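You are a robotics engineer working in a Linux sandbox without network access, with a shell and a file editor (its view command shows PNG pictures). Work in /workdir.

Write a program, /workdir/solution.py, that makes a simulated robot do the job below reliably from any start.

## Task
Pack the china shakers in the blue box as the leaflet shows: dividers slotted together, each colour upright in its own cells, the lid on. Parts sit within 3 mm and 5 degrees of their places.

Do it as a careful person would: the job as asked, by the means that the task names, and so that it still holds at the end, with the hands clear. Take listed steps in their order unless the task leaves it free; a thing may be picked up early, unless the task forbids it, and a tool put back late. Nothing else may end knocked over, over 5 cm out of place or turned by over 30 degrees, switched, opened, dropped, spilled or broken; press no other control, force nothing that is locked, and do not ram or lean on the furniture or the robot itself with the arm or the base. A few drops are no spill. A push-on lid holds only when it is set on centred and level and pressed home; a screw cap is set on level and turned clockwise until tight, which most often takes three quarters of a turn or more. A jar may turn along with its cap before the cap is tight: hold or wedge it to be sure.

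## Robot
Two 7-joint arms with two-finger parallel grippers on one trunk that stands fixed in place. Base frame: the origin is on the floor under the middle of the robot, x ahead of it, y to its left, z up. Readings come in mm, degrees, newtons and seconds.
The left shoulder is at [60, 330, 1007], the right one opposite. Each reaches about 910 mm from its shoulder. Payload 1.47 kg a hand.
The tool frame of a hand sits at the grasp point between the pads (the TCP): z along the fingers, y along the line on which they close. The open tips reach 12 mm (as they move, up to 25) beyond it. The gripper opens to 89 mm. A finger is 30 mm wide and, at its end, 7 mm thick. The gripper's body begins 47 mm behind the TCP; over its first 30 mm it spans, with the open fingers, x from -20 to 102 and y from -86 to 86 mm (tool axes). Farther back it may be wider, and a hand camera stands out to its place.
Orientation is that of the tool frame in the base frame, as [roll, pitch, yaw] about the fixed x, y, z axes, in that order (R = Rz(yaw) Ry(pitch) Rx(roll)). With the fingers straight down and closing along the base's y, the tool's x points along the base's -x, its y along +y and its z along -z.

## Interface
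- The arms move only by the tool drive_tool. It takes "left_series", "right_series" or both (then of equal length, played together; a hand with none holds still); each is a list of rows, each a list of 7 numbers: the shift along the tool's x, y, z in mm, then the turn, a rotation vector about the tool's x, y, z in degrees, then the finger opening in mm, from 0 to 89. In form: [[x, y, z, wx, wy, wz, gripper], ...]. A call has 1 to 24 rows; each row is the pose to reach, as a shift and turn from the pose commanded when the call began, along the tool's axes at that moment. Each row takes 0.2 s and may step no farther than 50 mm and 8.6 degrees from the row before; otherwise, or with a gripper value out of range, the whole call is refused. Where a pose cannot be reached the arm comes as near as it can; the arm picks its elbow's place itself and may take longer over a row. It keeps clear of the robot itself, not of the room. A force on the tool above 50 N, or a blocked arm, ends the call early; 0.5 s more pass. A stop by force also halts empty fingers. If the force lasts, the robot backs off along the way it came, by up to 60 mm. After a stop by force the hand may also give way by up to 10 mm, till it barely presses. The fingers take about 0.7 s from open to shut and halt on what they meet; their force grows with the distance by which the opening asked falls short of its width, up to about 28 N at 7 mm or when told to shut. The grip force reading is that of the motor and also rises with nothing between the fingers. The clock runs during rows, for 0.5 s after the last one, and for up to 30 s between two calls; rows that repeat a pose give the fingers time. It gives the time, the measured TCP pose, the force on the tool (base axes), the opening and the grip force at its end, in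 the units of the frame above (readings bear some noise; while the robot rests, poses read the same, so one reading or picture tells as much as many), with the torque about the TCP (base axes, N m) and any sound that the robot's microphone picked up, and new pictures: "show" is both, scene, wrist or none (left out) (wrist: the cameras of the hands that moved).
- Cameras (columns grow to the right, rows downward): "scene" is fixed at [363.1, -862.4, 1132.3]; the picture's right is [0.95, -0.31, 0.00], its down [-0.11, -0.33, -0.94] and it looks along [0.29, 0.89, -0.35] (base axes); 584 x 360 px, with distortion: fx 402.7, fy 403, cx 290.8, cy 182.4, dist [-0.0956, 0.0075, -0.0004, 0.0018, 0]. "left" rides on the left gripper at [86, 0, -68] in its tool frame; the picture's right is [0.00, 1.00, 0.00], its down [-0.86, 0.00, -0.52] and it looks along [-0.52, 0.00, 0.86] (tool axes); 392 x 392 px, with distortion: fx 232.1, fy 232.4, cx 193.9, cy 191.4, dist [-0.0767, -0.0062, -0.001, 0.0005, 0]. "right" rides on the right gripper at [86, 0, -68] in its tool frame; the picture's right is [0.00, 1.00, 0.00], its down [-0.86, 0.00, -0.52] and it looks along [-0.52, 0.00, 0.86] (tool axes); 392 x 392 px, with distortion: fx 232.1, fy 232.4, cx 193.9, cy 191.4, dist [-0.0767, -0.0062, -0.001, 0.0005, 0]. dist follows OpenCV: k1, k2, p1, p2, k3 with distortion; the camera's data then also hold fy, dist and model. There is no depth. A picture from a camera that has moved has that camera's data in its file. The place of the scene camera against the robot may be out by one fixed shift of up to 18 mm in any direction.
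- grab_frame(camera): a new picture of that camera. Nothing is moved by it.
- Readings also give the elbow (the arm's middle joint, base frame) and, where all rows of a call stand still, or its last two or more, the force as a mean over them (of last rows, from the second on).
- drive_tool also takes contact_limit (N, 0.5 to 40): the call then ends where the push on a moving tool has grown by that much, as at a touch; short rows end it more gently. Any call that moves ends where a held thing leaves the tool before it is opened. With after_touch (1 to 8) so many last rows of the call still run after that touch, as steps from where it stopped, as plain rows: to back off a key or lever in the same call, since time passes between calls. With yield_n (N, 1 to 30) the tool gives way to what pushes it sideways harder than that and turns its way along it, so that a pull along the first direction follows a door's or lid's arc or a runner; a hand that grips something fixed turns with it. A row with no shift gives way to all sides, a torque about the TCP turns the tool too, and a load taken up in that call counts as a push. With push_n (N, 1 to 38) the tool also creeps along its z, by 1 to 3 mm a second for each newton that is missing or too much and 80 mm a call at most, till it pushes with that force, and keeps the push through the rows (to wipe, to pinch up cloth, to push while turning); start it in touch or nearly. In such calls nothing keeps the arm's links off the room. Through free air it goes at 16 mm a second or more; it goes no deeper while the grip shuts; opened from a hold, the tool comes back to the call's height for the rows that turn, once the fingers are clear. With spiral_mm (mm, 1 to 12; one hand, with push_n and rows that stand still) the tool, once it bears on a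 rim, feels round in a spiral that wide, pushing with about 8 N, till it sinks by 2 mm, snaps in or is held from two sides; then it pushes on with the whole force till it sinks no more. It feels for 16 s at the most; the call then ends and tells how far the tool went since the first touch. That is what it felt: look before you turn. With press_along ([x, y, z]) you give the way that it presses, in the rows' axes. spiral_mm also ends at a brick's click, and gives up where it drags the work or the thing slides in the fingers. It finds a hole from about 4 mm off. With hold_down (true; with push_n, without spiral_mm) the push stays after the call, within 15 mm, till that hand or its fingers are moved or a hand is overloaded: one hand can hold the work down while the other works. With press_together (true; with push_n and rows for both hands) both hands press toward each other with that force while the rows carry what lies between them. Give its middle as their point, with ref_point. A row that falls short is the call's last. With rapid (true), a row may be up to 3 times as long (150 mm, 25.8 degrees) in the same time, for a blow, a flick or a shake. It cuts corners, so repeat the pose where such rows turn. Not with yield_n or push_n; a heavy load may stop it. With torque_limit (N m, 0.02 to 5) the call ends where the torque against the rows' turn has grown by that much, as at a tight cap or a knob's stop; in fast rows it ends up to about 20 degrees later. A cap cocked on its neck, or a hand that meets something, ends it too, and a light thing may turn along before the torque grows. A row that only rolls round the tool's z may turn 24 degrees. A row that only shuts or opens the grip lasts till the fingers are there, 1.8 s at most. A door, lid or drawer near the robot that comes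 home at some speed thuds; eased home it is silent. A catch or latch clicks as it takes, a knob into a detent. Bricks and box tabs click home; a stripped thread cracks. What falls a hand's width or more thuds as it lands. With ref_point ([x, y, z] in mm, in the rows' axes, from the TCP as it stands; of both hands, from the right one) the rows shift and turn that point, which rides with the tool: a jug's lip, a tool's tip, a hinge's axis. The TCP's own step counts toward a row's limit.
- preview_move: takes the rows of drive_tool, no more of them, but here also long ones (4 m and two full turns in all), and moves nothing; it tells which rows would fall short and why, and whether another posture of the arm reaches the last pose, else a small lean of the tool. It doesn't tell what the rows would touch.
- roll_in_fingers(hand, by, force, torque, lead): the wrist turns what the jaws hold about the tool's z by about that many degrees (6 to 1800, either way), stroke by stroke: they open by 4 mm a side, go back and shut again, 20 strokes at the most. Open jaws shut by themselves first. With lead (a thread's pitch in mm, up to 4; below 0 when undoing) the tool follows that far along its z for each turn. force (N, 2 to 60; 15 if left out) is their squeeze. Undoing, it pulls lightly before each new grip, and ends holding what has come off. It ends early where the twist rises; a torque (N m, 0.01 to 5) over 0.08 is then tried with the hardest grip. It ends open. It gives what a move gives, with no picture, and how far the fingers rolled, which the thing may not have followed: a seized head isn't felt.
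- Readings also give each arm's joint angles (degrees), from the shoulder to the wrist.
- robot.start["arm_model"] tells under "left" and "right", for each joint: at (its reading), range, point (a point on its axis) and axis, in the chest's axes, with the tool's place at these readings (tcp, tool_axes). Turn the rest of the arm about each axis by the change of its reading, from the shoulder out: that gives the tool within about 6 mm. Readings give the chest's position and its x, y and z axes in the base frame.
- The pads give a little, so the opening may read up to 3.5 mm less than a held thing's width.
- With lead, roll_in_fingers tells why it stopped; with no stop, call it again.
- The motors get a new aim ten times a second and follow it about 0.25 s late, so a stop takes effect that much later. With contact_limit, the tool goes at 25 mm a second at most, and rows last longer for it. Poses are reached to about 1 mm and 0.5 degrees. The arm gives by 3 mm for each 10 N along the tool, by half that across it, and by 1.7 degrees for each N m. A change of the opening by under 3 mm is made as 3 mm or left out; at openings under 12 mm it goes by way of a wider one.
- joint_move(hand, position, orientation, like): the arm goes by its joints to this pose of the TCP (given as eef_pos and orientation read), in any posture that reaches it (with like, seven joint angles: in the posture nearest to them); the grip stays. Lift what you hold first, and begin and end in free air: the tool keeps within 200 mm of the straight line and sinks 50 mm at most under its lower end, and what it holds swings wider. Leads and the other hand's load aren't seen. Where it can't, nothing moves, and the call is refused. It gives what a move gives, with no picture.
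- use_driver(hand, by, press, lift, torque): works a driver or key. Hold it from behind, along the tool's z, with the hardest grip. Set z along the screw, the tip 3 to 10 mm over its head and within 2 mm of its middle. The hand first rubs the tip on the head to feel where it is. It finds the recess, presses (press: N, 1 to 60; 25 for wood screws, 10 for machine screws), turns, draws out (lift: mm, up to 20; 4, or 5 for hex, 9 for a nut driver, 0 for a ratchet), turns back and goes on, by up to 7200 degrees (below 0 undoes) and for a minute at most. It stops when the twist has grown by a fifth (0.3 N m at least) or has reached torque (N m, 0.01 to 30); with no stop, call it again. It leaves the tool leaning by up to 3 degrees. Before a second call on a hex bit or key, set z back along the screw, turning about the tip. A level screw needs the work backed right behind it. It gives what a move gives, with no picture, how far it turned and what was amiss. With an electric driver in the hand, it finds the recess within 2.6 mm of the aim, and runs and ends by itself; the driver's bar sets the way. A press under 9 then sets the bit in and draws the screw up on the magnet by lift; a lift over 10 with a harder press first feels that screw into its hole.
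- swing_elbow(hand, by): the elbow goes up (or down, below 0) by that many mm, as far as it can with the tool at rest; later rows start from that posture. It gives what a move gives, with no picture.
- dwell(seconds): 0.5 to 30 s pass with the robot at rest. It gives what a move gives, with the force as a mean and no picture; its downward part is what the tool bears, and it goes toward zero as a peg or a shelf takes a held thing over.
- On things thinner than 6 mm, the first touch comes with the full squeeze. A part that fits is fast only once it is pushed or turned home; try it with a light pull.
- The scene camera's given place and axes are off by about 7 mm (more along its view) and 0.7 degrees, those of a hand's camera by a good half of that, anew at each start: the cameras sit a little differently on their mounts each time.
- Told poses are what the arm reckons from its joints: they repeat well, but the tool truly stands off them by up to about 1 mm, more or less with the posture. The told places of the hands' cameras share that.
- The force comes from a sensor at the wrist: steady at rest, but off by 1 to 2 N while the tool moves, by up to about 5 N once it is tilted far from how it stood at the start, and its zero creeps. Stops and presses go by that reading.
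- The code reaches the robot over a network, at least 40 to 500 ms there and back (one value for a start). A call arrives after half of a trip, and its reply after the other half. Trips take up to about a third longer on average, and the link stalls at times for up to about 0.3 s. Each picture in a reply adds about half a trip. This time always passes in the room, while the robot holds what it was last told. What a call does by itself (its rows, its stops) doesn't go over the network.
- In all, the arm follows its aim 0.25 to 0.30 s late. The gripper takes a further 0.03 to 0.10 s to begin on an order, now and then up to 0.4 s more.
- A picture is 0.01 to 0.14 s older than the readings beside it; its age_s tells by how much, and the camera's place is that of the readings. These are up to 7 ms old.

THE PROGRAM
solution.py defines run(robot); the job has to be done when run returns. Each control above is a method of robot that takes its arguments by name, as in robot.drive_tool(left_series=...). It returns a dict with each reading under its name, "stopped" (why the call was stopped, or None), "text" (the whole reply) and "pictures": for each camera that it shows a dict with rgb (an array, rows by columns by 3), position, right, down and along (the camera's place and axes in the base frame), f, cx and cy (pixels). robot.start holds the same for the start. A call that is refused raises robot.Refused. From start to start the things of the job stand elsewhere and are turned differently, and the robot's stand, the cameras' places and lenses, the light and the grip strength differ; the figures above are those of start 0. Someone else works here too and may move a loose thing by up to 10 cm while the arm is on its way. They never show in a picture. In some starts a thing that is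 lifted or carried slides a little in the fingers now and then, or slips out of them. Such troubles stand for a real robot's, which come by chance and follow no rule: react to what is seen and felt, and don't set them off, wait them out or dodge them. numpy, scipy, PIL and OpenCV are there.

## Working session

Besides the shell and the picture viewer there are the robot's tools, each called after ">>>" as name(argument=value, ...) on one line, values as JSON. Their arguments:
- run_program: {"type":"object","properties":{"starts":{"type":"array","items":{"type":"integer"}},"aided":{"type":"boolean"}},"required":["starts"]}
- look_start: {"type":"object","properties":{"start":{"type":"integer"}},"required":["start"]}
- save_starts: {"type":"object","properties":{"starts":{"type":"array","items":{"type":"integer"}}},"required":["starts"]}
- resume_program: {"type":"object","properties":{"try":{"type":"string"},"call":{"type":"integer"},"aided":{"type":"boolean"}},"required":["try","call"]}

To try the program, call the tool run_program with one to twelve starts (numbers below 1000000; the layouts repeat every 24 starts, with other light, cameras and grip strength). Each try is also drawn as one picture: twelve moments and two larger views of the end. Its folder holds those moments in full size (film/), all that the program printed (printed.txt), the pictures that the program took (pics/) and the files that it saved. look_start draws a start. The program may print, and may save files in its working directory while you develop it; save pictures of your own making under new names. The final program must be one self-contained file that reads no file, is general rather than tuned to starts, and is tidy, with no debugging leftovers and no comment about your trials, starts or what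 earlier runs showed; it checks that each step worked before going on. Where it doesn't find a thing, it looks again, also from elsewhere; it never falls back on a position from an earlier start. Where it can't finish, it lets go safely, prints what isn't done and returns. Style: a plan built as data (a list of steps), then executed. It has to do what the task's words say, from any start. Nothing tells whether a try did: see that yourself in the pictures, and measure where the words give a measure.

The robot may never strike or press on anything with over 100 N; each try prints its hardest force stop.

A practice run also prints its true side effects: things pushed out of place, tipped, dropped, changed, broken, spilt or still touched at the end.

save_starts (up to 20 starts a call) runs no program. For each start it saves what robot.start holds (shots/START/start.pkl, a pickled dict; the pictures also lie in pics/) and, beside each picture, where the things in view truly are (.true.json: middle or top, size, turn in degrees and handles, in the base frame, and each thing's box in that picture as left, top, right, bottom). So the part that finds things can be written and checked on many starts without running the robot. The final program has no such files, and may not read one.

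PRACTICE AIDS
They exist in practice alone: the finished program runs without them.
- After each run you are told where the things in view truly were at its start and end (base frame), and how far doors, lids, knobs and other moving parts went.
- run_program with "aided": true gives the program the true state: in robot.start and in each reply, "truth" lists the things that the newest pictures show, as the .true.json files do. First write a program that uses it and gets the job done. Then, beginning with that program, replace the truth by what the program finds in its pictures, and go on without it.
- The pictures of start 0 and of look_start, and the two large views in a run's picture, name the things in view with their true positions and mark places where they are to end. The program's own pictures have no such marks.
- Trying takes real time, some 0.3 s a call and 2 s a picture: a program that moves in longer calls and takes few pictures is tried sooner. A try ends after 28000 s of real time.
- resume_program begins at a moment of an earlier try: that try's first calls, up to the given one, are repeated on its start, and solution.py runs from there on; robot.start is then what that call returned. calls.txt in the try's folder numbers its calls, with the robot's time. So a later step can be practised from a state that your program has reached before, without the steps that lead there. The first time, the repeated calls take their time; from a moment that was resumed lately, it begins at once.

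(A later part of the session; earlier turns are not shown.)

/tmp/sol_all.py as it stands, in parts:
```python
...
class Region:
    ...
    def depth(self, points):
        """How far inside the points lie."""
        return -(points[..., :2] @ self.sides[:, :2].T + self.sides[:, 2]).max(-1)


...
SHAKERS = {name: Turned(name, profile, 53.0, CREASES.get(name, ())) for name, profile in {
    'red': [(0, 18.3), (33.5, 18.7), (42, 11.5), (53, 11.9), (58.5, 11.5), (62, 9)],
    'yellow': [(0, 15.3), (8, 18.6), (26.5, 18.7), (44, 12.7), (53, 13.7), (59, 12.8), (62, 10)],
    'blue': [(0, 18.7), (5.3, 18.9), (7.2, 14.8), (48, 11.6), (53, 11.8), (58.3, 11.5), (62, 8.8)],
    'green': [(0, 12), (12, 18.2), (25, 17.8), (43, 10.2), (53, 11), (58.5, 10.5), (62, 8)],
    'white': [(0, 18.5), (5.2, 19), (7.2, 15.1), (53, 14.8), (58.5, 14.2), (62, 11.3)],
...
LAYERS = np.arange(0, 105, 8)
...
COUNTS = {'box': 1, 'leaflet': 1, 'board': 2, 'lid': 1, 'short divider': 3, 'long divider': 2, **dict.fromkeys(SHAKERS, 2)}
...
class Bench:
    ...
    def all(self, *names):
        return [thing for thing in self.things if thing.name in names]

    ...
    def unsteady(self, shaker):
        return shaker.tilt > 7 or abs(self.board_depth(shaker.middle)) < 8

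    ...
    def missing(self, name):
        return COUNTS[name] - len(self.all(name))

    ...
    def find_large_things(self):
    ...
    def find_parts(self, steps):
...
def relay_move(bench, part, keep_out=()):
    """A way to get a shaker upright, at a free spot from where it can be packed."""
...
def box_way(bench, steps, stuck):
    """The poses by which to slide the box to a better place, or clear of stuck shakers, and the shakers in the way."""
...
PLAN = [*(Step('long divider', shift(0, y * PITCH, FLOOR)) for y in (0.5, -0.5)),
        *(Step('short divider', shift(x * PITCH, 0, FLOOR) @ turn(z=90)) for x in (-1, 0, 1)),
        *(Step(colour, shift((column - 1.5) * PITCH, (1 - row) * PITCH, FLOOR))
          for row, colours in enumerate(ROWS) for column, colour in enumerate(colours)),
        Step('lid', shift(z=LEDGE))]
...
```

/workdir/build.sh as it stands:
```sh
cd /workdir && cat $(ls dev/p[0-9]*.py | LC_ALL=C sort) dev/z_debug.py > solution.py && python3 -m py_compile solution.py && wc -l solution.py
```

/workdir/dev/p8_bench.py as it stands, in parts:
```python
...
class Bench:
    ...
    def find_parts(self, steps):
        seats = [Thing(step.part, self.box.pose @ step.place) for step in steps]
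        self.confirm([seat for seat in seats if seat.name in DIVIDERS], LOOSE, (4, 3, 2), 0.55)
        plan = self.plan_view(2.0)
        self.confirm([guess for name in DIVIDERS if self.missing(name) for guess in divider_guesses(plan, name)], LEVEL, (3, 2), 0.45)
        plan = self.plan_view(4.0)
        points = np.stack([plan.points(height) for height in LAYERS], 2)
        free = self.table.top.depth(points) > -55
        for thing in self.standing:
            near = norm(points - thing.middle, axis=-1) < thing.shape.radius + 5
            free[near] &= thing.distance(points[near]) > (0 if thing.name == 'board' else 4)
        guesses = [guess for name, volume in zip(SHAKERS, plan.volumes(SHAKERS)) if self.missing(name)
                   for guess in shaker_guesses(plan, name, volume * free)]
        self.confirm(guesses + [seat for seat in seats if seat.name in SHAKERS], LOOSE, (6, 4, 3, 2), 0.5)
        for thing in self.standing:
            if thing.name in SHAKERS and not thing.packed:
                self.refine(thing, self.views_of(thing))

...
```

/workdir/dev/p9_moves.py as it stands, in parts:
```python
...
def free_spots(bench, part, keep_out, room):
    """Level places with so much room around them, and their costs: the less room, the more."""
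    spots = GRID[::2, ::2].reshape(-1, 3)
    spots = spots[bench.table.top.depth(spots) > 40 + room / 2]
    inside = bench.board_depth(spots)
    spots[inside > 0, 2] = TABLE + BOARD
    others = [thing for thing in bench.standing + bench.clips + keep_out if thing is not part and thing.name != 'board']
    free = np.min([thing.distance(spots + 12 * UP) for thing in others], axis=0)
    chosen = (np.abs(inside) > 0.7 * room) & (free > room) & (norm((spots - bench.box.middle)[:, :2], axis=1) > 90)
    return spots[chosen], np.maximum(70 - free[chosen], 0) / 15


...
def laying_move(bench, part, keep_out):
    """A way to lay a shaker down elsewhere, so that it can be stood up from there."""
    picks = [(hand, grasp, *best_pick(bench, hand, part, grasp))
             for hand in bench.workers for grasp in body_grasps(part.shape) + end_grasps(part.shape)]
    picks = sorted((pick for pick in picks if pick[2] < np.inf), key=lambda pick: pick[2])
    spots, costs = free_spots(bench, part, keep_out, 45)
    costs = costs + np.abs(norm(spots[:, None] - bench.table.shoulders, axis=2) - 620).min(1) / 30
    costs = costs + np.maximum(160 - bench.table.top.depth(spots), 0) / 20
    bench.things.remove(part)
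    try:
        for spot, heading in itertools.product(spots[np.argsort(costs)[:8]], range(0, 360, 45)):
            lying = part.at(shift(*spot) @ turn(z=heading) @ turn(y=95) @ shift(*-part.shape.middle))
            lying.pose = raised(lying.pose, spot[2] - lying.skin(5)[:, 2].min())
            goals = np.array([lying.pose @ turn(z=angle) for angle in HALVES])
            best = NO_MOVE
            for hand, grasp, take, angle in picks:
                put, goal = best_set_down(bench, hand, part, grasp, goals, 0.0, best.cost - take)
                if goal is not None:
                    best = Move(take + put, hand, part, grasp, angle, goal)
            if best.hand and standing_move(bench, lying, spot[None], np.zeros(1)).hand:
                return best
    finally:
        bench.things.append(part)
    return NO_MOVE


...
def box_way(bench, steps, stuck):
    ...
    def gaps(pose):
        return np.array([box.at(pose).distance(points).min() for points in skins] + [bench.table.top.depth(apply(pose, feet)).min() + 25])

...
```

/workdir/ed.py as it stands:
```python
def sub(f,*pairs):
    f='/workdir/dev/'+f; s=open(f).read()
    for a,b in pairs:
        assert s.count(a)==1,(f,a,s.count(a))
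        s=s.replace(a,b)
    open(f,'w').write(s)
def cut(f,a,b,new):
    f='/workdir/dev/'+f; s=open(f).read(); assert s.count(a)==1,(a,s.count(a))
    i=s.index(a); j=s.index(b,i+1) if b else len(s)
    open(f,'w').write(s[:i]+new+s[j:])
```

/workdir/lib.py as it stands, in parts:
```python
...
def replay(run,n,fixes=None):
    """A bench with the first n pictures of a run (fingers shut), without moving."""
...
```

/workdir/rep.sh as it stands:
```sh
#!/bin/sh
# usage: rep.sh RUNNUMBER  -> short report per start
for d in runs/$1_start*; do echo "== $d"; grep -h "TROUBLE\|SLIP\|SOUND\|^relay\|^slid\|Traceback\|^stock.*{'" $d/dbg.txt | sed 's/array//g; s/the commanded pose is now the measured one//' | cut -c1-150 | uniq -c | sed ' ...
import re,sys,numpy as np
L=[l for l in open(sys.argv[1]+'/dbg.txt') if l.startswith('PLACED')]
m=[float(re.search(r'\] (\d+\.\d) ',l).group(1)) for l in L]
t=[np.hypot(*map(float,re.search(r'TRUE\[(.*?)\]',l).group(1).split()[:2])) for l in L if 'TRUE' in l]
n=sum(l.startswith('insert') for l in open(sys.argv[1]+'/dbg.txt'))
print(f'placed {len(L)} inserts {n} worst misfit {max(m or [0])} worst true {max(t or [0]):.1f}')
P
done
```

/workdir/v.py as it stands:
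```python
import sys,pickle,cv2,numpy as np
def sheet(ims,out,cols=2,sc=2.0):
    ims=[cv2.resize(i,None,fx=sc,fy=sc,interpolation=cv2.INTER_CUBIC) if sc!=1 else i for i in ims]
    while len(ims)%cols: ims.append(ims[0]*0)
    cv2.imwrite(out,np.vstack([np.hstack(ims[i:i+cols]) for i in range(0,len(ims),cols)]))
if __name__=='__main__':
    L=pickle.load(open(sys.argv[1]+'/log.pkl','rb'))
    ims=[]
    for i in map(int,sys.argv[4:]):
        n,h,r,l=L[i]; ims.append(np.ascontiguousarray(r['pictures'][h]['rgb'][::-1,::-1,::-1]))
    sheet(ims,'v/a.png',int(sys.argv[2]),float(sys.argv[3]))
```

```bash
cd /workdir && export OMP_NUM_THREADS=1 OPENBLAS_NUM_THREADS=1; python3 - <<'E'
from ed import *
sub('p8_bench.py',("        free = self.table.top.depth(points) > -55\n","        free = np.dstack([self.table.top.depth(plan.xy) > -55] * len(LAYERS))\n"))
sub('p9_moves.py',
("and their costs: the less room, the more.","and their costs: the nearer to things or to the table's edge, the more."),
("    return spots[chosen], np.maximum(70 - free[chosen], 0) / 15\n","    costs = np.maximum(70 - free, 0) / 15 + np.maximum(150 - bench.table.top.depth(spots), 0) / 20\n    return spots[chosen], costs[chosen]\n"),
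("    costs = costs + np.maximum(160 - bench.table.top.depth(spots), 0) / 20\n",""),
(".min() + 25])",".min() + 10])"))
E
grep -n "PLACED" runs/017_start74/dbg.txt | cut -c1-130 | awk '{print}' | sed -n 1,19p | grep -n " 1\.[0-9] \| 0\.[89] "; grep -B14 -A22 "\] 1.3 " runs/017_start74/dbg.txt | grep -v "^elbow" | cut -c1-150
```

```text
6:190:PLACED red [-0.6 -1.1 0.3] [-0.2 -0.2 -0.] 0.6 TRUE[0.5 1.4 0.] t0 1045.8
8:227:PLACED yellow [-0.6 0.4 0.5] [-0.1 0. 0.] 0.3 TRUE[0.1 1.1 0.] t0 1126.3
11:278:PLACED blue [-0.7 -0.8 0.5] [-0.1 0.1 0.] 0.4 TRUE[-0.5 1.7 0.] t0 1244.7
13:312:PLACED green [-1.9 -0.3 0.3] [-0.1 -0. 0.] 0.8 TRUE[-1. 1.4 0.] t0 1325.7
16:366:PLACED black [2.6 1.1 0.2] [-0.2 0. 0.] 1.3  1447.0
17:384:PLACED black [-0.5 1.2 0.1] [-0.1 0. 0.] 0.6  1482.6
18:402:PLACED black [0.8 1.4 0.2] [-0.3 -0.2 0.] 0.8  1521.8
#191 see black [642. 243.9 778.3] 0 0.76 142 
#192 see black [641.9 243.8 778.6] 0 0.7 135 
shut 32.3 30.4 [-0.3 0.4 0.1] [-0.3 0.3 -0.] F [-0.3 -0.5 -0.4]
#193 grip black [0. 0.1 0.4] [-0. -0. -0.] 0.65 
insert black (0, 0) lean [-0.2 -0.1] spin 13 slack 267
#194 grip black [0. 0.1 0.4] [-0. 0. 0.] 0.69 
#195 measure_box [0.1 0.4 0.1 0.] 0.92 183 true[-1.3 1.3 -0.3] t0 y-0.3
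#196 grip black [0. 0.1 0.] [-0. 0. 0.] 0.7 
#197 measure_box [0.2 -0.2 -0.3 -0.1] 0.89 143 true[-1.5 1.5 0.] t0 y-0.3
miss [0.4 -0. 0.2] [-0.2 0.1 -0.] 
ease row 8 (left hand): F changed by as much [0.3 -0.1 10.] 0.1 F [-0.3 -0.2 -0.5] gap 32.3
touched 0.03
#198 measure_box [0. 0.2 0.1 0.] 0.92 173 true[-1.5 1.3 -0.] t0 y-0.3
#199 see black [474.1 414.3 775.2] 0 0.59 121 
PLACED black [2.6 1.1 0.2] [-0.2 0. 0.] 1.3  1447.0
clasp left black [474.1 414.3 775.2] 0 lean [0. -0.1] spin 13 cost 12.0 1447.0
#200 measure_box [-0.1 -0. -0.1 0.] 0.93 190 true[-1.5 1.4 0.] t0 y-0.3
#201 see black [473.6 414.3 775.2] 0 0.62 129 
#202 see black [473.7 414.3 775.6] 0 0.56 121 
#203 see black [473.9 414.2 776.3] 0 0.51 113 
shut 32.3 30.4 [0.2 0.6 -1.1] [-0.1 -0.2 -0.] F [-0.2 -0.6 -0.3]
#204 grip black [0. -0.4 -0.3] [0. -0. 0.] 0.58 
insert black (0, 0) lean [0.1 0.1] spin 13 slack 270
#205 grip black [0. -0.1 -0.3] [0. -0. 0.] 0.72 
#206 measure_box [-0.3 0.1 0.1 -0.] 0.92 193 true[-1.2 1.3 -0.] t0 y-0.3
#207 grip black [-0. 0. -0.4] [-0. -0. -0.] 0.72 
#208 measure_box [0.2 -0.1 -0.1 -0.] 0.89 142 true[-1.4 1.4 0.1] t0 y-0.3
miss [0.2 -0.3 0.2] [0.1 -0.3 0.2] 
ease row 6 (left hand): F changed by as much [0.1 0.5 12.1] 0.1 F [-0.3 -0.3 -0.6] gap 32.3
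touched 2.12
#209 measure_box [-0.1 -0. -0.1 -0.] 0.92 176 true[-1.4 1.5 0.2] t0 y-0.3
#210 see black [470.9 413. 774.9] 0 0.59 137 
PLACED black [-0.5 1.2 0.1] [-0.1 0. 0.] 0.6  1482.6
clasp left black [695.8 103.7 778.9] 0 lean [-0. -0.] spin 5 cost 16.1 1482.6
#211 see black [694.6 104.1 778.6] 0 0.75 140 
#212 see black [694.3 104. 778.6] 0 0.75 142 
#213 see black [694.3 104. 778.9] 0 0.7 151 
```

```bash
cd /workdir && export OMP_NUM_THREADS=1 OPENBLAS_NUM_THREADS=1; python3 - <<'E'
import resource
from lib import *
def m(s): print(s,resource.getrusage(0).ru_maxrss//1024,'MB',round(time.process_time(),1))
b=replay('017_start71',20); b.workers=b.hands; m('replay'); b.find_large_things(); m('large'); b.find_parts([]); m('parts'); print({n:b.missing(n) for n in COUNTS if b.missing(n)})
box_way(b,PLAN,[]); m('way')
for t in b.all(*SHAKERS):
    if b.unsteady(t): relay_move(b,t); m('relay')
E
sh build.sh; rm -rf runs/017_start6[023568] runs/017_start70; (while true; do free -m | awk 'NR==2{print $3}'; sleep 20; done > /tmp/mem.log 2>&1 &)
```

```text
replay 205 MB 2.2
large 231 MB 8.2
parts 340 MB 32.9
{}
way 340 MB 33.4
relay 340 MB 34.0
relay 340 MB 34.6
relay 340 MB 35.2
2147 solution.py
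```

>>> run_program(starts=[60,62,65,66,68,70,71], aided=true)

```text
start 60: the program ran to its end; ended at 1614 s after 670 calls; force stops 0; side effects: none; picture: runs/018_start60/film.png
truly, at the start (base frame, mm): blue shaker box middle [632.0, 154.0, 763.0], turned -77.0 degrees; long divider middle [765.0, -170.0, 768.0], turned -90.0 degrees; long divider middle [798.0, -170.0, 768.0], turned -90.0 degrees; short divider middle [554.0, 439.0, 768.0], turned -85.0 degrees; short divider middle [584.0, 442.0, 768.0], turned -85.0 degrees; short divider middle [614.0, 444.0, 768.0], turned -85.0 degrees; red china shaker middle [862.0, -148.0, 771.0], turned 94.0 degrees; red china shaker middle [569.0, -98.0, 779.0], turned -15.0 degrees; yellow china shaker middle [707.0, -227.0, 779.0], turned 4.0 degrees; yellow china shaker middle [644.0, -137.0, 779.0], turned -90.0 degrees; blue china shaker middle [530.0, -209.0, 775.0], turned -28.0 degrees; blue china shaker middle [642.0, 8.0, 755.0], turned -167.0 degrees; green china shaker middle [557.0, 38.0, 756.0], turned -169.0 degrees; green china shaker middle [869.0, -243.0, 771.0], turned 14.0 degrees; white china shaker middle [769.0, 21.0, 757.0], turned -158.0 degrees; white china shaker middle [644.0, -203.0, 779.0], turned -90.0 degrees
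truly, at the end (base frame, mm): blue shaker box middle [615.0, 90.0, 763.0], turned -89.0 degrees; long divider middle [764.0, -170.0, 768.0], turned -90.0 degrees; long divider middle [640.0, 90.0, 764.0], turned -89.0 degrees; short divider middle [554.0, 439.0, 768.0], turned -85.0 degrees; short divider middle [584.0, 442.0, 768.0], turned -85.0 degrees; short divider middle [614.0, 444.0, 768.0], turned -85.0 degrees; red china shaker middle [862.0, -148.0, 771.0], turned 94.0 degrees; red china shaker middle [568.0, -98.0, 779.0], turned -15.0 degrees; yellow china shaker middle [706.0, -227.0, 779.0], turned 4.0 degrees; yellow china shaker middle [643.0, -137.0, 779.0], turned -90.0 degrees; blue china shaker middle [620.0, -61.0, 779.0], turned 3.0 degrees; blue china shaker middle [682.0, 536.0, 779.0], turned -30.0 degrees; green china shaker middle [617.0, 258.0, 771.0], turned 83.0 degrees; green china shaker middle [869.0, -243.0, 771.0], turned 14.0 degrees; white china shaker middle [575.0, -242.0, 779.0], turned 61.0 degrees; white china shaker middle [643.0, -203.0, 779.0], turned -90.0 degrees
the fingers did not shut on the blue as they should
the white shaker found no footing
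the right hand did not arrive (stopped in row 6 (right hand): the held thing left the tool; the commanded pose is now the measured one)
no long divider is to be seen
no long divider is to be seen
Not done: long divider, short divider, short divider, short divider, red, red, yellow, yellow, blue, blue, green, green, white, white, black, black, lid

start 62: the program ran to its end; ended at 2673 s after 1129 calls; force stops 0; side effects: none; picture: runs/018_start62/film.png
truly, at the start (base frame, mm): blue shaker box middle [597.0, 114.0, 763.0], turned 105.0 degrees; long divider middle [765.0, -220.0, 768.0], turned -90.0 degrees; long divider middle [798.0, -220.0, 768.0], turned -90.0 degrees; short divider middle [547.0, 386.0, 768.0], turned -90.0 degrees; short divider middle [577.0, 387.0, 768.0], turned -90.0 degrees; short divider middle [607.0, 387.0, 768.0], turned -90.0 degrees; red china shaker middle [848.0, -162.0, 771.0], turned 62.0 degrees; red china shaker middle [562.0, -104.0, 779.0], turned -180.0 degrees; yellow china shaker middle [708.0, -253.0, 779.0], turned -90.0 degrees; yellow china shaker middle [652.0, -210.0, 779.0], turned -10.0 degrees; blue china shaker middle [580.0, -253.0, 779.0], turned -90.0 degrees; blue china shaker middle [730.0, -39.0, 755.0], turned -1.0 degrees; green china shaker middle [639.0, -17.0, 756.0], turned -9.0 degrees; green china shaker middle [851.0, -240.0, 771.0], turned 1.0 degrees; white china shaker middle [580.0, -187.0, 779.0], turned -90.0 degrees; white china shaker middle [719.0, -330.0, 779.0], turned -56.0 degrees
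truly, at the end (base frame, mm): blue shaker box middle [599.0, 113.0, 763.0], turned 105.0 degrees; long divider middle [623.0, 120.0, 764.0], turned -75.0 degrees; long divider middle [575.0, 107.0, 764.0], turned -75.0 degrees; short divider middle [586.0, 161.0, 764.0], turned -165.0 degrees; short divider middle [599.0, 114.0, 764.0], turned -165.0 degrees; short divider middle [611.0, 66.0, 764.0], turned -165.0 degrees; red china shaker middle [641.0, 151.0, 775.0], turned 77.0 degrees; red china shaker middle [628.0, 197.0, 775.0], turned -120.0 degrees; yellow china shaker middle [664.0, 54.0, 775.0], turned -30.0 degrees; yellow china shaker middle [652.0, 102.0, 775.0], turned 5.0 degrees; blue china shaker middle [580.0, 184.0, 775.0], turned -41.0 degrees; blue china shaker middle [731.0, -39.0, 755.0], turned 0.0 degrees; green china shaker middle [639.0, -315.0, 764.0], turned -2.0 degrees; green china shaker middle [851.0, -240.0, 771.0], turned 1.0 degrees; white china shaker middle [580.0, -187.0, 779.0], turned -90.0 degrees; white china shaker middle [719.0, -330.0, 779.0], turned -56.0 degrees
the right hand did not arrive (stopped in row 6 (right hand): the held thing left the tool; the commanded pose is now the measured one)
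the right hand did not arrive (stopped in row 6 (right hand): the held thing left the tool; the commanded pose is now the measured one)
the fingers did not shut on the blue as they should
the fingers did not shut on the blue as they should
the fingers did not shut on the blue as they should
Not done: blue, green, green, white, white, black, black, lid

start 65: the program ran to its end; ended at 1183 s after 590 calls; force stops 0; side effects: none; picture: runs/018_start65/film.png
truly, at the start (base frame, mm): blue shaker box middle [610.0, 67.0, 763.0], turned -86.0 degrees; long divider middle [752.0, -235.0, 768.0], turned -92.0 degrees; long divider middle [785.0, -236.0, 768.0], turned -92.0 degrees; short divider middle [559.0, 359.0, 768.0], turned -81.0 degrees; short divider middle [588.0, 364.0, 768.0], turned -81.0 degrees; short divider middle [618.0, 368.0, 768.0], turned -81.0 degrees; red china shaker middle [627.0, -329.0, 779.0], turned -92.0 degrees; red china shaker middle [571.0, -129.0, 779.0], turned -92.0 degrees; yellow china shaker middle [694.0, -266.0, 779.0], turned -92.0 degrees; yellow china shaker middle [632.0, -197.0, 779.0], turned -92.0 degrees; blue china shaker middle [566.0, -261.0, 779.0], turned -92.0 degrees; blue china shaker middle [699.0, -134.0, 779.0], turned -92.0 degrees; green china shaker middle [645.0, -61.0, 769.0], turned -34.0 degrees; green china shaker middle [691.0, -331.0, 779.0], turned -92.0 degrees; white china shaker middle [568.0, -195.0, 779.0], turned -92.0 degrees; white china shaker middle [630.0, -263.0, 779.0], turned -92.0 degrees
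truly, at the end (base frame, mm): blue shaker box middle [614.0, 67.0, 763.0], turned -86.0 degrees; long divider middle [639.0, 69.0, 764.0], turned -86.0 degrees; long divider middle [589.0, 65.0, 764.0], turned -86.0 degrees; short divider middle [610.0, 116.0, 764.0], turned 4.0 degrees; short divider middle [614.0, 67.0, 764.0], turned 4.0 degrees; short divider middle [617.0, 18.0, 764.0], turned 4.0 degrees; red china shaker middle [660.0, 95.0, 775.0], turned -75.0 degrees; red china shaker middle [658.0, 144.0, 775.0], turned -43.0 degrees; yellow china shaker middle [666.0, -4.0, 775.0], turned -44.0 degrees; yellow china shaker middle [664.0, 44.0, 775.0], turned -59.0 degrees; blue china shaker middle [608.0, 140.0, 775.0], turned -77.0 degrees; blue china shaker middle [613.0, 92.0, 775.0], turned -58.0 degrees; green china shaker middle [615.0, 43.0, 775.0], turned -113.0 degrees; green china shaker middle [618.0, -8.0, 775.0], turned -88.0 degrees; white china shaker middle [560.0, 137.0, 775.0], turned -87.0 degrees; white china shaker middle [563.0, 88.0, 775.0], turned -42.0 degrees
the green is not where it should be
The box is packed and closed.

start 66: the program ran to its end; ended at 1223 s after 621 calls; force stops 0; side effects: none; picture: runs/018_start66/film.png
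truly, at the start (base frame, mm): blue shaker box middle [709.0, 77.0, 763.0], turned 91.0 degrees; long divider middle [765.0, -220.0, 768.0], turned -90.0 degrees; long divider middle [798.0, -220.0, 768.0], turned -90.0 degrees; short divider middle [553.0, 341.0, 768.0], turned -82.0 degrees; short divider middle [583.0, 345.0, 768.0], turned -82.0 degrees; short divider middle [612.0, 349.0, 768.0], turned -82.0 degrees; red china shaker middle [684.0, -324.0, 779.0], turned 96.0 degrees; red china shaker middle [566.0, -87.0, 779.0], turned -70.0 degrees; yellow china shaker middle [634.0, -183.0, 779.0], turned 96.0 degrees; yellow china shaker middle [695.0, -200.0, 779.0], turned 172.0 degrees; blue china shaker middle [580.0, -253.0, 779.0], turned -90.0 degrees; blue china shaker middle [743.0, -86.0, 779.0], turned 89.0 degrees; green china shaker middle [561.0, -328.0, 779.0], turned 119.0 degrees; green china shaker middle [869.0, -243.0, 771.0], turned -85.0 degrees; white china shaker middle [563.0, -174.0, 779.0], turned 31.0 degrees; white china shaker middle [644.0, -253.0, 779.0], turned -90.0 degrees
truly, at the end (base frame, mm): blue shaker box middle [647.0, 44.0, 763.0], turned 91.0 degrees; long divider middle [673.0, 45.0, 764.0], turned -89.0 degrees; long divider middle [623.0, 44.0, 764.0], turned 91.0 degrees; short divider middle [646.0, 93.0, 764.0], turned 1.0 degrees; short divider middle [647.0, 44.0, 764.0], turned 1.0 degrees; short divider middle [648.0, -5.0, 764.0], turned 1.0 degrees; red china shaker middle [695.0, 70.0, 775.0], turned 119.0 degrees; red china shaker middle [693.0, 118.0, 775.0], turned -39.0 degrees; yellow china shaker middle [695.0, 21.0, 775.0], turned 128.0 degrees; yellow china shaker middle [698.0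, -30.0, 775.0], turned -127.0 degrees; blue china shaker middle [646.0, 118.0, 775.0], turned -89.0 degrees; blue china shaker middle [646.0, 68.0, 775.0], turned 59.0 degrees; green china shaker middle [648.0, 20.0, 775.0], turned 121.0 degrees; green china shaker middle [649.0, -30.0, 775.0], turned -99.0 degrees; white china shaker middle [597.0, 116.0, 775.0], turned 32.0 degrees; white china shaker middle [598.0, 67.0, 775.0], turned -58.0 degrees
the right hand did not arrive (stopped in row 5 (right hand): the held thing left the tool; the commanded pose is now the measured one)
The box is packed and closed.

start 68: the program ran to its end; ended at 5524 s after 2885 calls; force stops 0; side effects: none; picture: runs/018_start68/film.png
truly, at the start (base frame, mm): blue shaker box middle [674.0, 95.0, 763.0], turned 108.0 degrees; long divider middle [765.0, -220.0, 768.0], turned -90.0 degrees; long divider middle [798.0, -220.0, 768.0], turned -90.0 degrees; short divider middle [560.0, 390.0, 768.0], turned -90.0 degrees; short divider middle [590.0, 390.0, 768.0], turned -90.0 degrees; short divider middle [620.0, 390.0, 768.0], turned -90.0 degrees; red china shaker middle [644.0, -319.0, 779.0], turned -90.0 degrees; red china shaker middle [509.0, -43.0, 759.0], turned -136.0 degrees; yellow china shaker middle [708.0, -253.0, 779.0], turned -90.0 degrees; yellow china shaker middle [644.0, -187.0, 779.0], turned -90.0 degrees; blue china shaker middle [557.0, -254.0, 779.0], turned 13.0 degrees; blue china shaker middle [790.0, -406.0, 755.0], turned 5.0 degrees; green china shaker middle [691.0, -38.0, 765.0], turned 76.0 degrees; green china shaker middle [708.0, -319.0, 779.0], turned -90.0 degrees; white china shaker middle [580.0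, -187.0, 779.0], turned -90.0 degrees; white china shaker middle [644.0, -253.0, 779.0], turned -90.0 degrees
truly, at the end (base frame, mm): blue shaker box middle [674.0, 95.0, 763.0], turned 108.0 degrees; long divider middle [765.0, -220.0, 768.0], turned -90.0 degrees; long divider middle [798.0, -220.0, 768.0], turned -90.0 degrees; short divider middle [560.0, 390.0, 768.0], turned -90.0 degrees; short divider middle [590.0, 390.0, 768.0], turned -90.0 degrees; short divider middle [620.0, 390.0, 768.0], turned -90.0 degrees; red china shaker middle [644.0, -319.0, 779.0], turned -90.0 degrees; red china shaker middle [661.0, 556.0, 771.0], turned -154.0 degrees; yellow china shaker middle [708.0, -253.0, 779.0], turned -90.0 degrees; yellow china shaker middle [644.0, -187.0, 779.0], turned -90.0 degrees; blue china shaker middle [601.0, -121.0, 779.0], turned 13.0 degrees; blue china shaker middle [647.0, -415.0, 755.0], turned 110.0 degrees; green china shaker middle [691.0, -38.0, 765.0], turned 76.0 degrees; green china shaker middle [708.0, -319.0, 779.0], turned -90.0 degrees; white china shaker middle [580.0, -187.0, 779.0], turned -90.0 degrees; white china shaker middle [644.0, -253.0, 779.0], turned -90.0 degrees
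the fingers did not shut on the blue as they should
the fingers did not shut on the blue as they should
the fingers did not shut on the blue as they should
the right hand did not arrive (stopped in row 5 (right hand): the held thing left the tool; the commanded pose is now the measured one)
the right hand did not arrive (stopped in row 5 (right hand): the held thing left the tool; the commanded pose is now the measured one)
Not done: long divider, long divider, short divider, short divider, short divider, red, red, yellow, yellow, blue, blue, green, green, white, white, black, black, lid

start 70: the program ran to its end; ended at 1381 s after 625 calls; force stops 0; side effects: none; picture: runs/018_start70/film.png
truly, at the start (base frame, mm): blue shaker box middle [646.0, 136.0, 763.0], turned 16.0 degrees; long divider middle [765.0, -220.0, 768.0], turned -90.0 degrees; long divider middle [798.0, -220.0, 768.0], turned -90.0 degrees; short divider middle [566.0, 405.0, 768.0], turned -90.0 degrees; short divider middle [596.0, 405.0, 768.0], turned -90.0 degrees; short divider middle [626.0, 405.0, 768.0], turned -90.0 degrees; red china shaker middle [847.0, -302.0, 771.0], turned 105.0 degrees; red china shaker middle [534.0, -344.0, 775.0], turned 113.0 degrees; yellow china shaker middle [870.0, -241.0, 771.0], turned -8.0 degrees; yellow china shaker middle [694.0, -181.0, 779.0], turned 143.0 degrees; blue china shaker middle [580.0, -253.0, 779.0], turned -90.0 degrees; blue china shaker middle [703.0, -66.0, 775.0], turned -76.0 degrees; green china shaker middle [644.0, -121.0, 779.0], turned -90.0 degrees; green china shaker middle [708.0, -319.0, 779.0], turned -90.0 degrees; white china shaker middle [580.0, -187.0, 779.0], turned -90.0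 degrees; white china shaker middle [720.0, -248.0, 779.0], turned 105.0 degrees
truly, at the end (base frame, mm): blue shaker box middle [618.0, 86.0, 763.0], turned 16.0 degrees; long divider middle [625.0, 62.0, 764.0], turned -164.0 degrees; long divider middle [611.0, 110.0, 764.0], turned -164.0 degrees; short divider middle [666.0, 99.0, 764.0], turned 106.0 degrees; short divider middle [618.0, 86.0, 764.0], turned 106.0 degrees; short divider middle [570.0, 73.0, 764.0], turned 106.0 degrees; red china shaker middle [655.0, 46.0, 775.0], turned 104.0 degrees; red china shaker middle [703.0, 59.0, 775.0], turned -171.0 degrees; yellow china shaker middle [559.0, 19.0, 775.0], turned -8.0 degrees; yellow china shaker middle [607.0, 32.0, 775.0], turned 173.0 degrees; blue china shaker middle [689.0, 107.0, 775.0], turned -74.0 degrees; blue china shaker middle [642.0, 93.0, 775.0], turned -122.0 degrees; green china shaker middle [595.0, 79.0, 775.0], turned -89.0 degrees; green china shaker middle [547.0, 67.0, 775.0], turned -75.0 degrees; white china shaker middle [675.0, 153.0, 775.0], turned -75.0 degrees; white china shaker middle [628.0, 139.0, 775.0], turned 165.0 degrees
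The box is packed and closed.

start 71: the program ran to its end; ended at 1394 s after 633 calls; force stops 0; side effects: none; picture: runs/018_start71/film.png
truly, at the start (base frame, mm): blue shaker box middle [636.0, 102.0, 763.0], turned -50.0 degrees; long divider middle [757.0, -226.0, 768.0], turned -94.0 degrees; long divider middle [790.0, -228.0, 768.0], turned -94.0 degrees; short divider middle [550.0, 410.0, 768.0], turned -94.0 degrees; short divider middle [580.0, 408.0, 768.0], turned -94.0 degrees; short divider middle [610.0, 406.0, 768.0], turned -94.0 degrees; red china shaker middle [629.0, -259.0, 779.0], turned -110.0 degrees; red china shaker middle [574.0, -81.0, 779.0], turned -17.0 degrees; yellow china shaker middle [698.0, -254.0, 779.0], turned -94.0 degrees; yellow china shaker middle [649.0, -192.0, 779.0], turned -118.0 degrees; blue china shaker middle [543.0, -245.0, 779.0], turned -138.0 degrees; blue china shaker middle [790.0, -76.0, 775.0], turned -174.0 degrees; green china shaker middle [711.0, -116.0, 779.0], turned -17.0 degrees; green china shaker middle [693.0, -320.0, 779.0], turned -94.0 degrees; white china shaker middle [580.0, -150.0, 779.0], turned -92.0 degrees; white china shaker middle [857.0, -272.0, 771.0], turned -101.0 degrees
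truly, at the end (base frame, mm): blue shaker box middle [631.0, 57.0, 763.0], turned -3.0 degrees; long divider middle [633.0, 81.0, 764.0], turned 177.0 degrees; long divider middle [631.0, 31.0, 764.0], turned 177.0 degrees; short divider middle [582.0, 59.0, 764.0], turned 87.0 degrees; short divider middle [632.0, 56.0, 764.0], turned 87.0 degrees; short divider middle [681.0, 54.0, 764.0], turned 87.0 degrees; red china shaker middle [559.0, 110.0, 775.0], turned -113.0 degrees; red china shaker middle [609.0, 107.0, 775.0], turned -50.0 degrees; yellow china shaker middle [706.0, 103.0, 775.0], turned -68.0 degrees; yellow china shaker middle [658.0, 104.0, 775.0], turned -121.0 degrees; blue china shaker middle [558.0, 59.0, 775.0], turned -140.0 degrees; blue china shaker middle [606.0, 58.0, 775.0], turned -157.0 degrees; green china shaker middle [705.0, 53.0, 775.0], turned -4.0 degrees; green china shaker middle [655.0, 55.0, 775.0], turned -23.0 degrees; white china shaker middle [556.0, 10.0, 775.0], turned -64.0 degrees; white china shaker middle [605.0, 9.0, 775.0], turned 16.0 degrees
the box is not where it should be
The box is packed and closed.
```

```bash
cd /workdir; ls; ls runs | tail -20; tail -3 /tmp/mem.log; ./rep.sh 018 | head -300
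```

```text
__pycache__
build.sh
dev
ed.py
lib.py
meas.py
old
pics
rep.sh
runs
shots
solution.py
start0
t.py
t2.py
t3.py
t_find.py
t_plan.py
t_scene.py
t_stock.py
t_wb.py
t_wb2.py
v
v.py
014_start53
014_start55
015_start50
015_start52
015_start53
016_start60
016_start61
016_start62
016_start63
016_start74
017_start67
017_start71
017_start74
018_start60
018_start62
018_start65
018_start66
018_start68
018_start70
018_start71
298
297
297
== runs/018_start60
relay blue (([620., -60., 748.]), 0)
relay green None
relay black (([589.1, -340. , 760.1]), 95)
relay black (([575.3, -161.3, 750.3]), 9)
relay blue (([675.2, 560. , 750.9]), 9)
TROUBLE the fingers did not shut on the blue as they should
stock 22 14 {'long divider': 1} 385.0
stock 9 16 {'long divider': 1} 419.1
stock 3 19 {'long divider': 1} 468.3
relay green None
relay blue (([678.7, 544.7, 750.9]), 9)
relay white (([589.1, -340. , 759.4]), 95)
TROUBLE the white shaker found no footing
stock 22 13 {'long divider': 1} 690.0
stock 9 15 {'long divider': 1} 720.0
stock 3 18 {'long divider': 1} 762.1
relay green None
relay white (([589.1, -340. , 759.4]), 95)
relay white (([575.3, -241.3, 750.9]), 9)
slid None [0.1 1.1 0.8] [630.6 154.9 740.2 -77.2] [678.6 90.9 740.2 -89.2]
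      5 relay green (([589.1, -340. , 759.9]), 95)
TROUBLE the right hand did not arrive (stopped in row 6 (right hand): the held thing left the tool; )
stock 22 13 {'long divider': 1} 1192.3
stock 9 16 {'long divider': 1} 1225.6
stock 3 19 {'long divider': 1} 1276.2
relay green (([615.3, 258.7, 741.9]), 9)
slid None [-1.4 0.4 2.3] [678.8 90.9 739.8 -89.] [614.8 90.9 739.8 -89.]
TROUBLE no long divider is to be seen
stock 22 13 {'long divider': 1} 1485.0
stock 9 16 {'long divider': 1} 1530.5
stock 3 20 {'long divider': 1} 1579.2
TROUBLE no long divider is to be seen
placed 1 inserts 1 worst misfit 0.6 worst true 0.6
== runs/018_start62
      7 relay black (([609.1, -400. , 760.1]), 95)
relay black (([635.2, -400. , 742.3]), 9)
     16 relay green (([640. , -350.9, 767.9]), 95)
      2 TROUBLE the right hand did not arrive (stopped in row 6 (right hand): the held thing left the tool; )
SLIP stopped in row 5 (right hand): the held thing left the tool;  0.0
relay blue (([676.6, -43.4, 742.9]), 9)
TROUBLE the fingers did not shut on the blue as they should
relay blue (([677.6, -55.8, 742.9]), 9)
TROUBLE the fingers did not shut on the blue as they should
relay blue (([676.6, -43.4, 742.9]), 9)
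TROUBLE the fingers did not shut on the blue as they should
placed 10 inserts 10 worst misfit 0.7 worst true 1.9
== runs/018_start65
relay green (([640., -420., 740.]), 0)
TROUBLE the green is not where it should be
SLIP None 14.1
placed 18 inserts 18 worst misfit 0.8 worst true 2.0
== runs/018_start66
relay red (([600., -120., 748.]), 0)
relay blue (([660., -120., 748.]), 0)
slid None [-0.1 -0.1 0.] [708.9 76.6 740. -88.6] [644.9 44.6 740. -88.6]
TROUBLE the right hand did not arrive (stopped in row 5 (right hand): the held thing left the tool; )
SLIP stopped in row 5 (right hand): the held thing left the tool;  0.0
placed 18 inserts 18 worst misfit 0.8 worst true 1.7
== runs/018_start68
relay blue (([600., -120., 748.]), 0)
relay red (([660. , 555.2, 742.9]), 9)
relay blue (([609.1, -420. , 759.3]), 95)
TROUBLE the fingers did not shut on the blue as they should
      2 relay blue (([609.1, -420. , 759.3]), 95)
TROUBLE the fingers did not shut on the blue as they should
relay blue (([609.1, -420. , 759.3]), 95)
TROUBLE the fingers did not shut on the blue as they should
     53 relay blue (([609.1, -420. , 759.3]), 95)
TROUBLE the right hand did not arrive (stopped in row 5 (right hand): the held thing left the tool; )
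     50 relay blue (([609.1, -420. , 759.3]), 95)
TROUBLE the right hand did not arrive (stopped in row 5 (right hand): the held thing left the tool; )
placed 0 inserts 0 worst misfit 0 worst true 0.0
== runs/018_start70
relay black (([640., -40., 740.]), 0)
relay red (([580., -120., 748.]), 0)
relay blue (([700., -20., 740.]), 0)
slid None [0.3 0.2 0.8] [644.9 136.4 740.1 -164.1] [612.9 88.4 740.1 -164.1]
placed 19 inserts 19 worst misfit 0.9 worst true 1.9
== runs/018_start71
relay blue (([640., -120., 748.]), 0)
relay red (([740., 200., 740.]), 0)
relay blue (([660., -60., 740.]), 0)
TROUBLE the box is not where it should be
slid None [0.6 0.1 0.2] [693.3 73.4 740.3 -50.5] [629.3 57.4 740.3 -2.5]
placed 18 inserts 18 worst misfit 0.8 worst true 2.2
```

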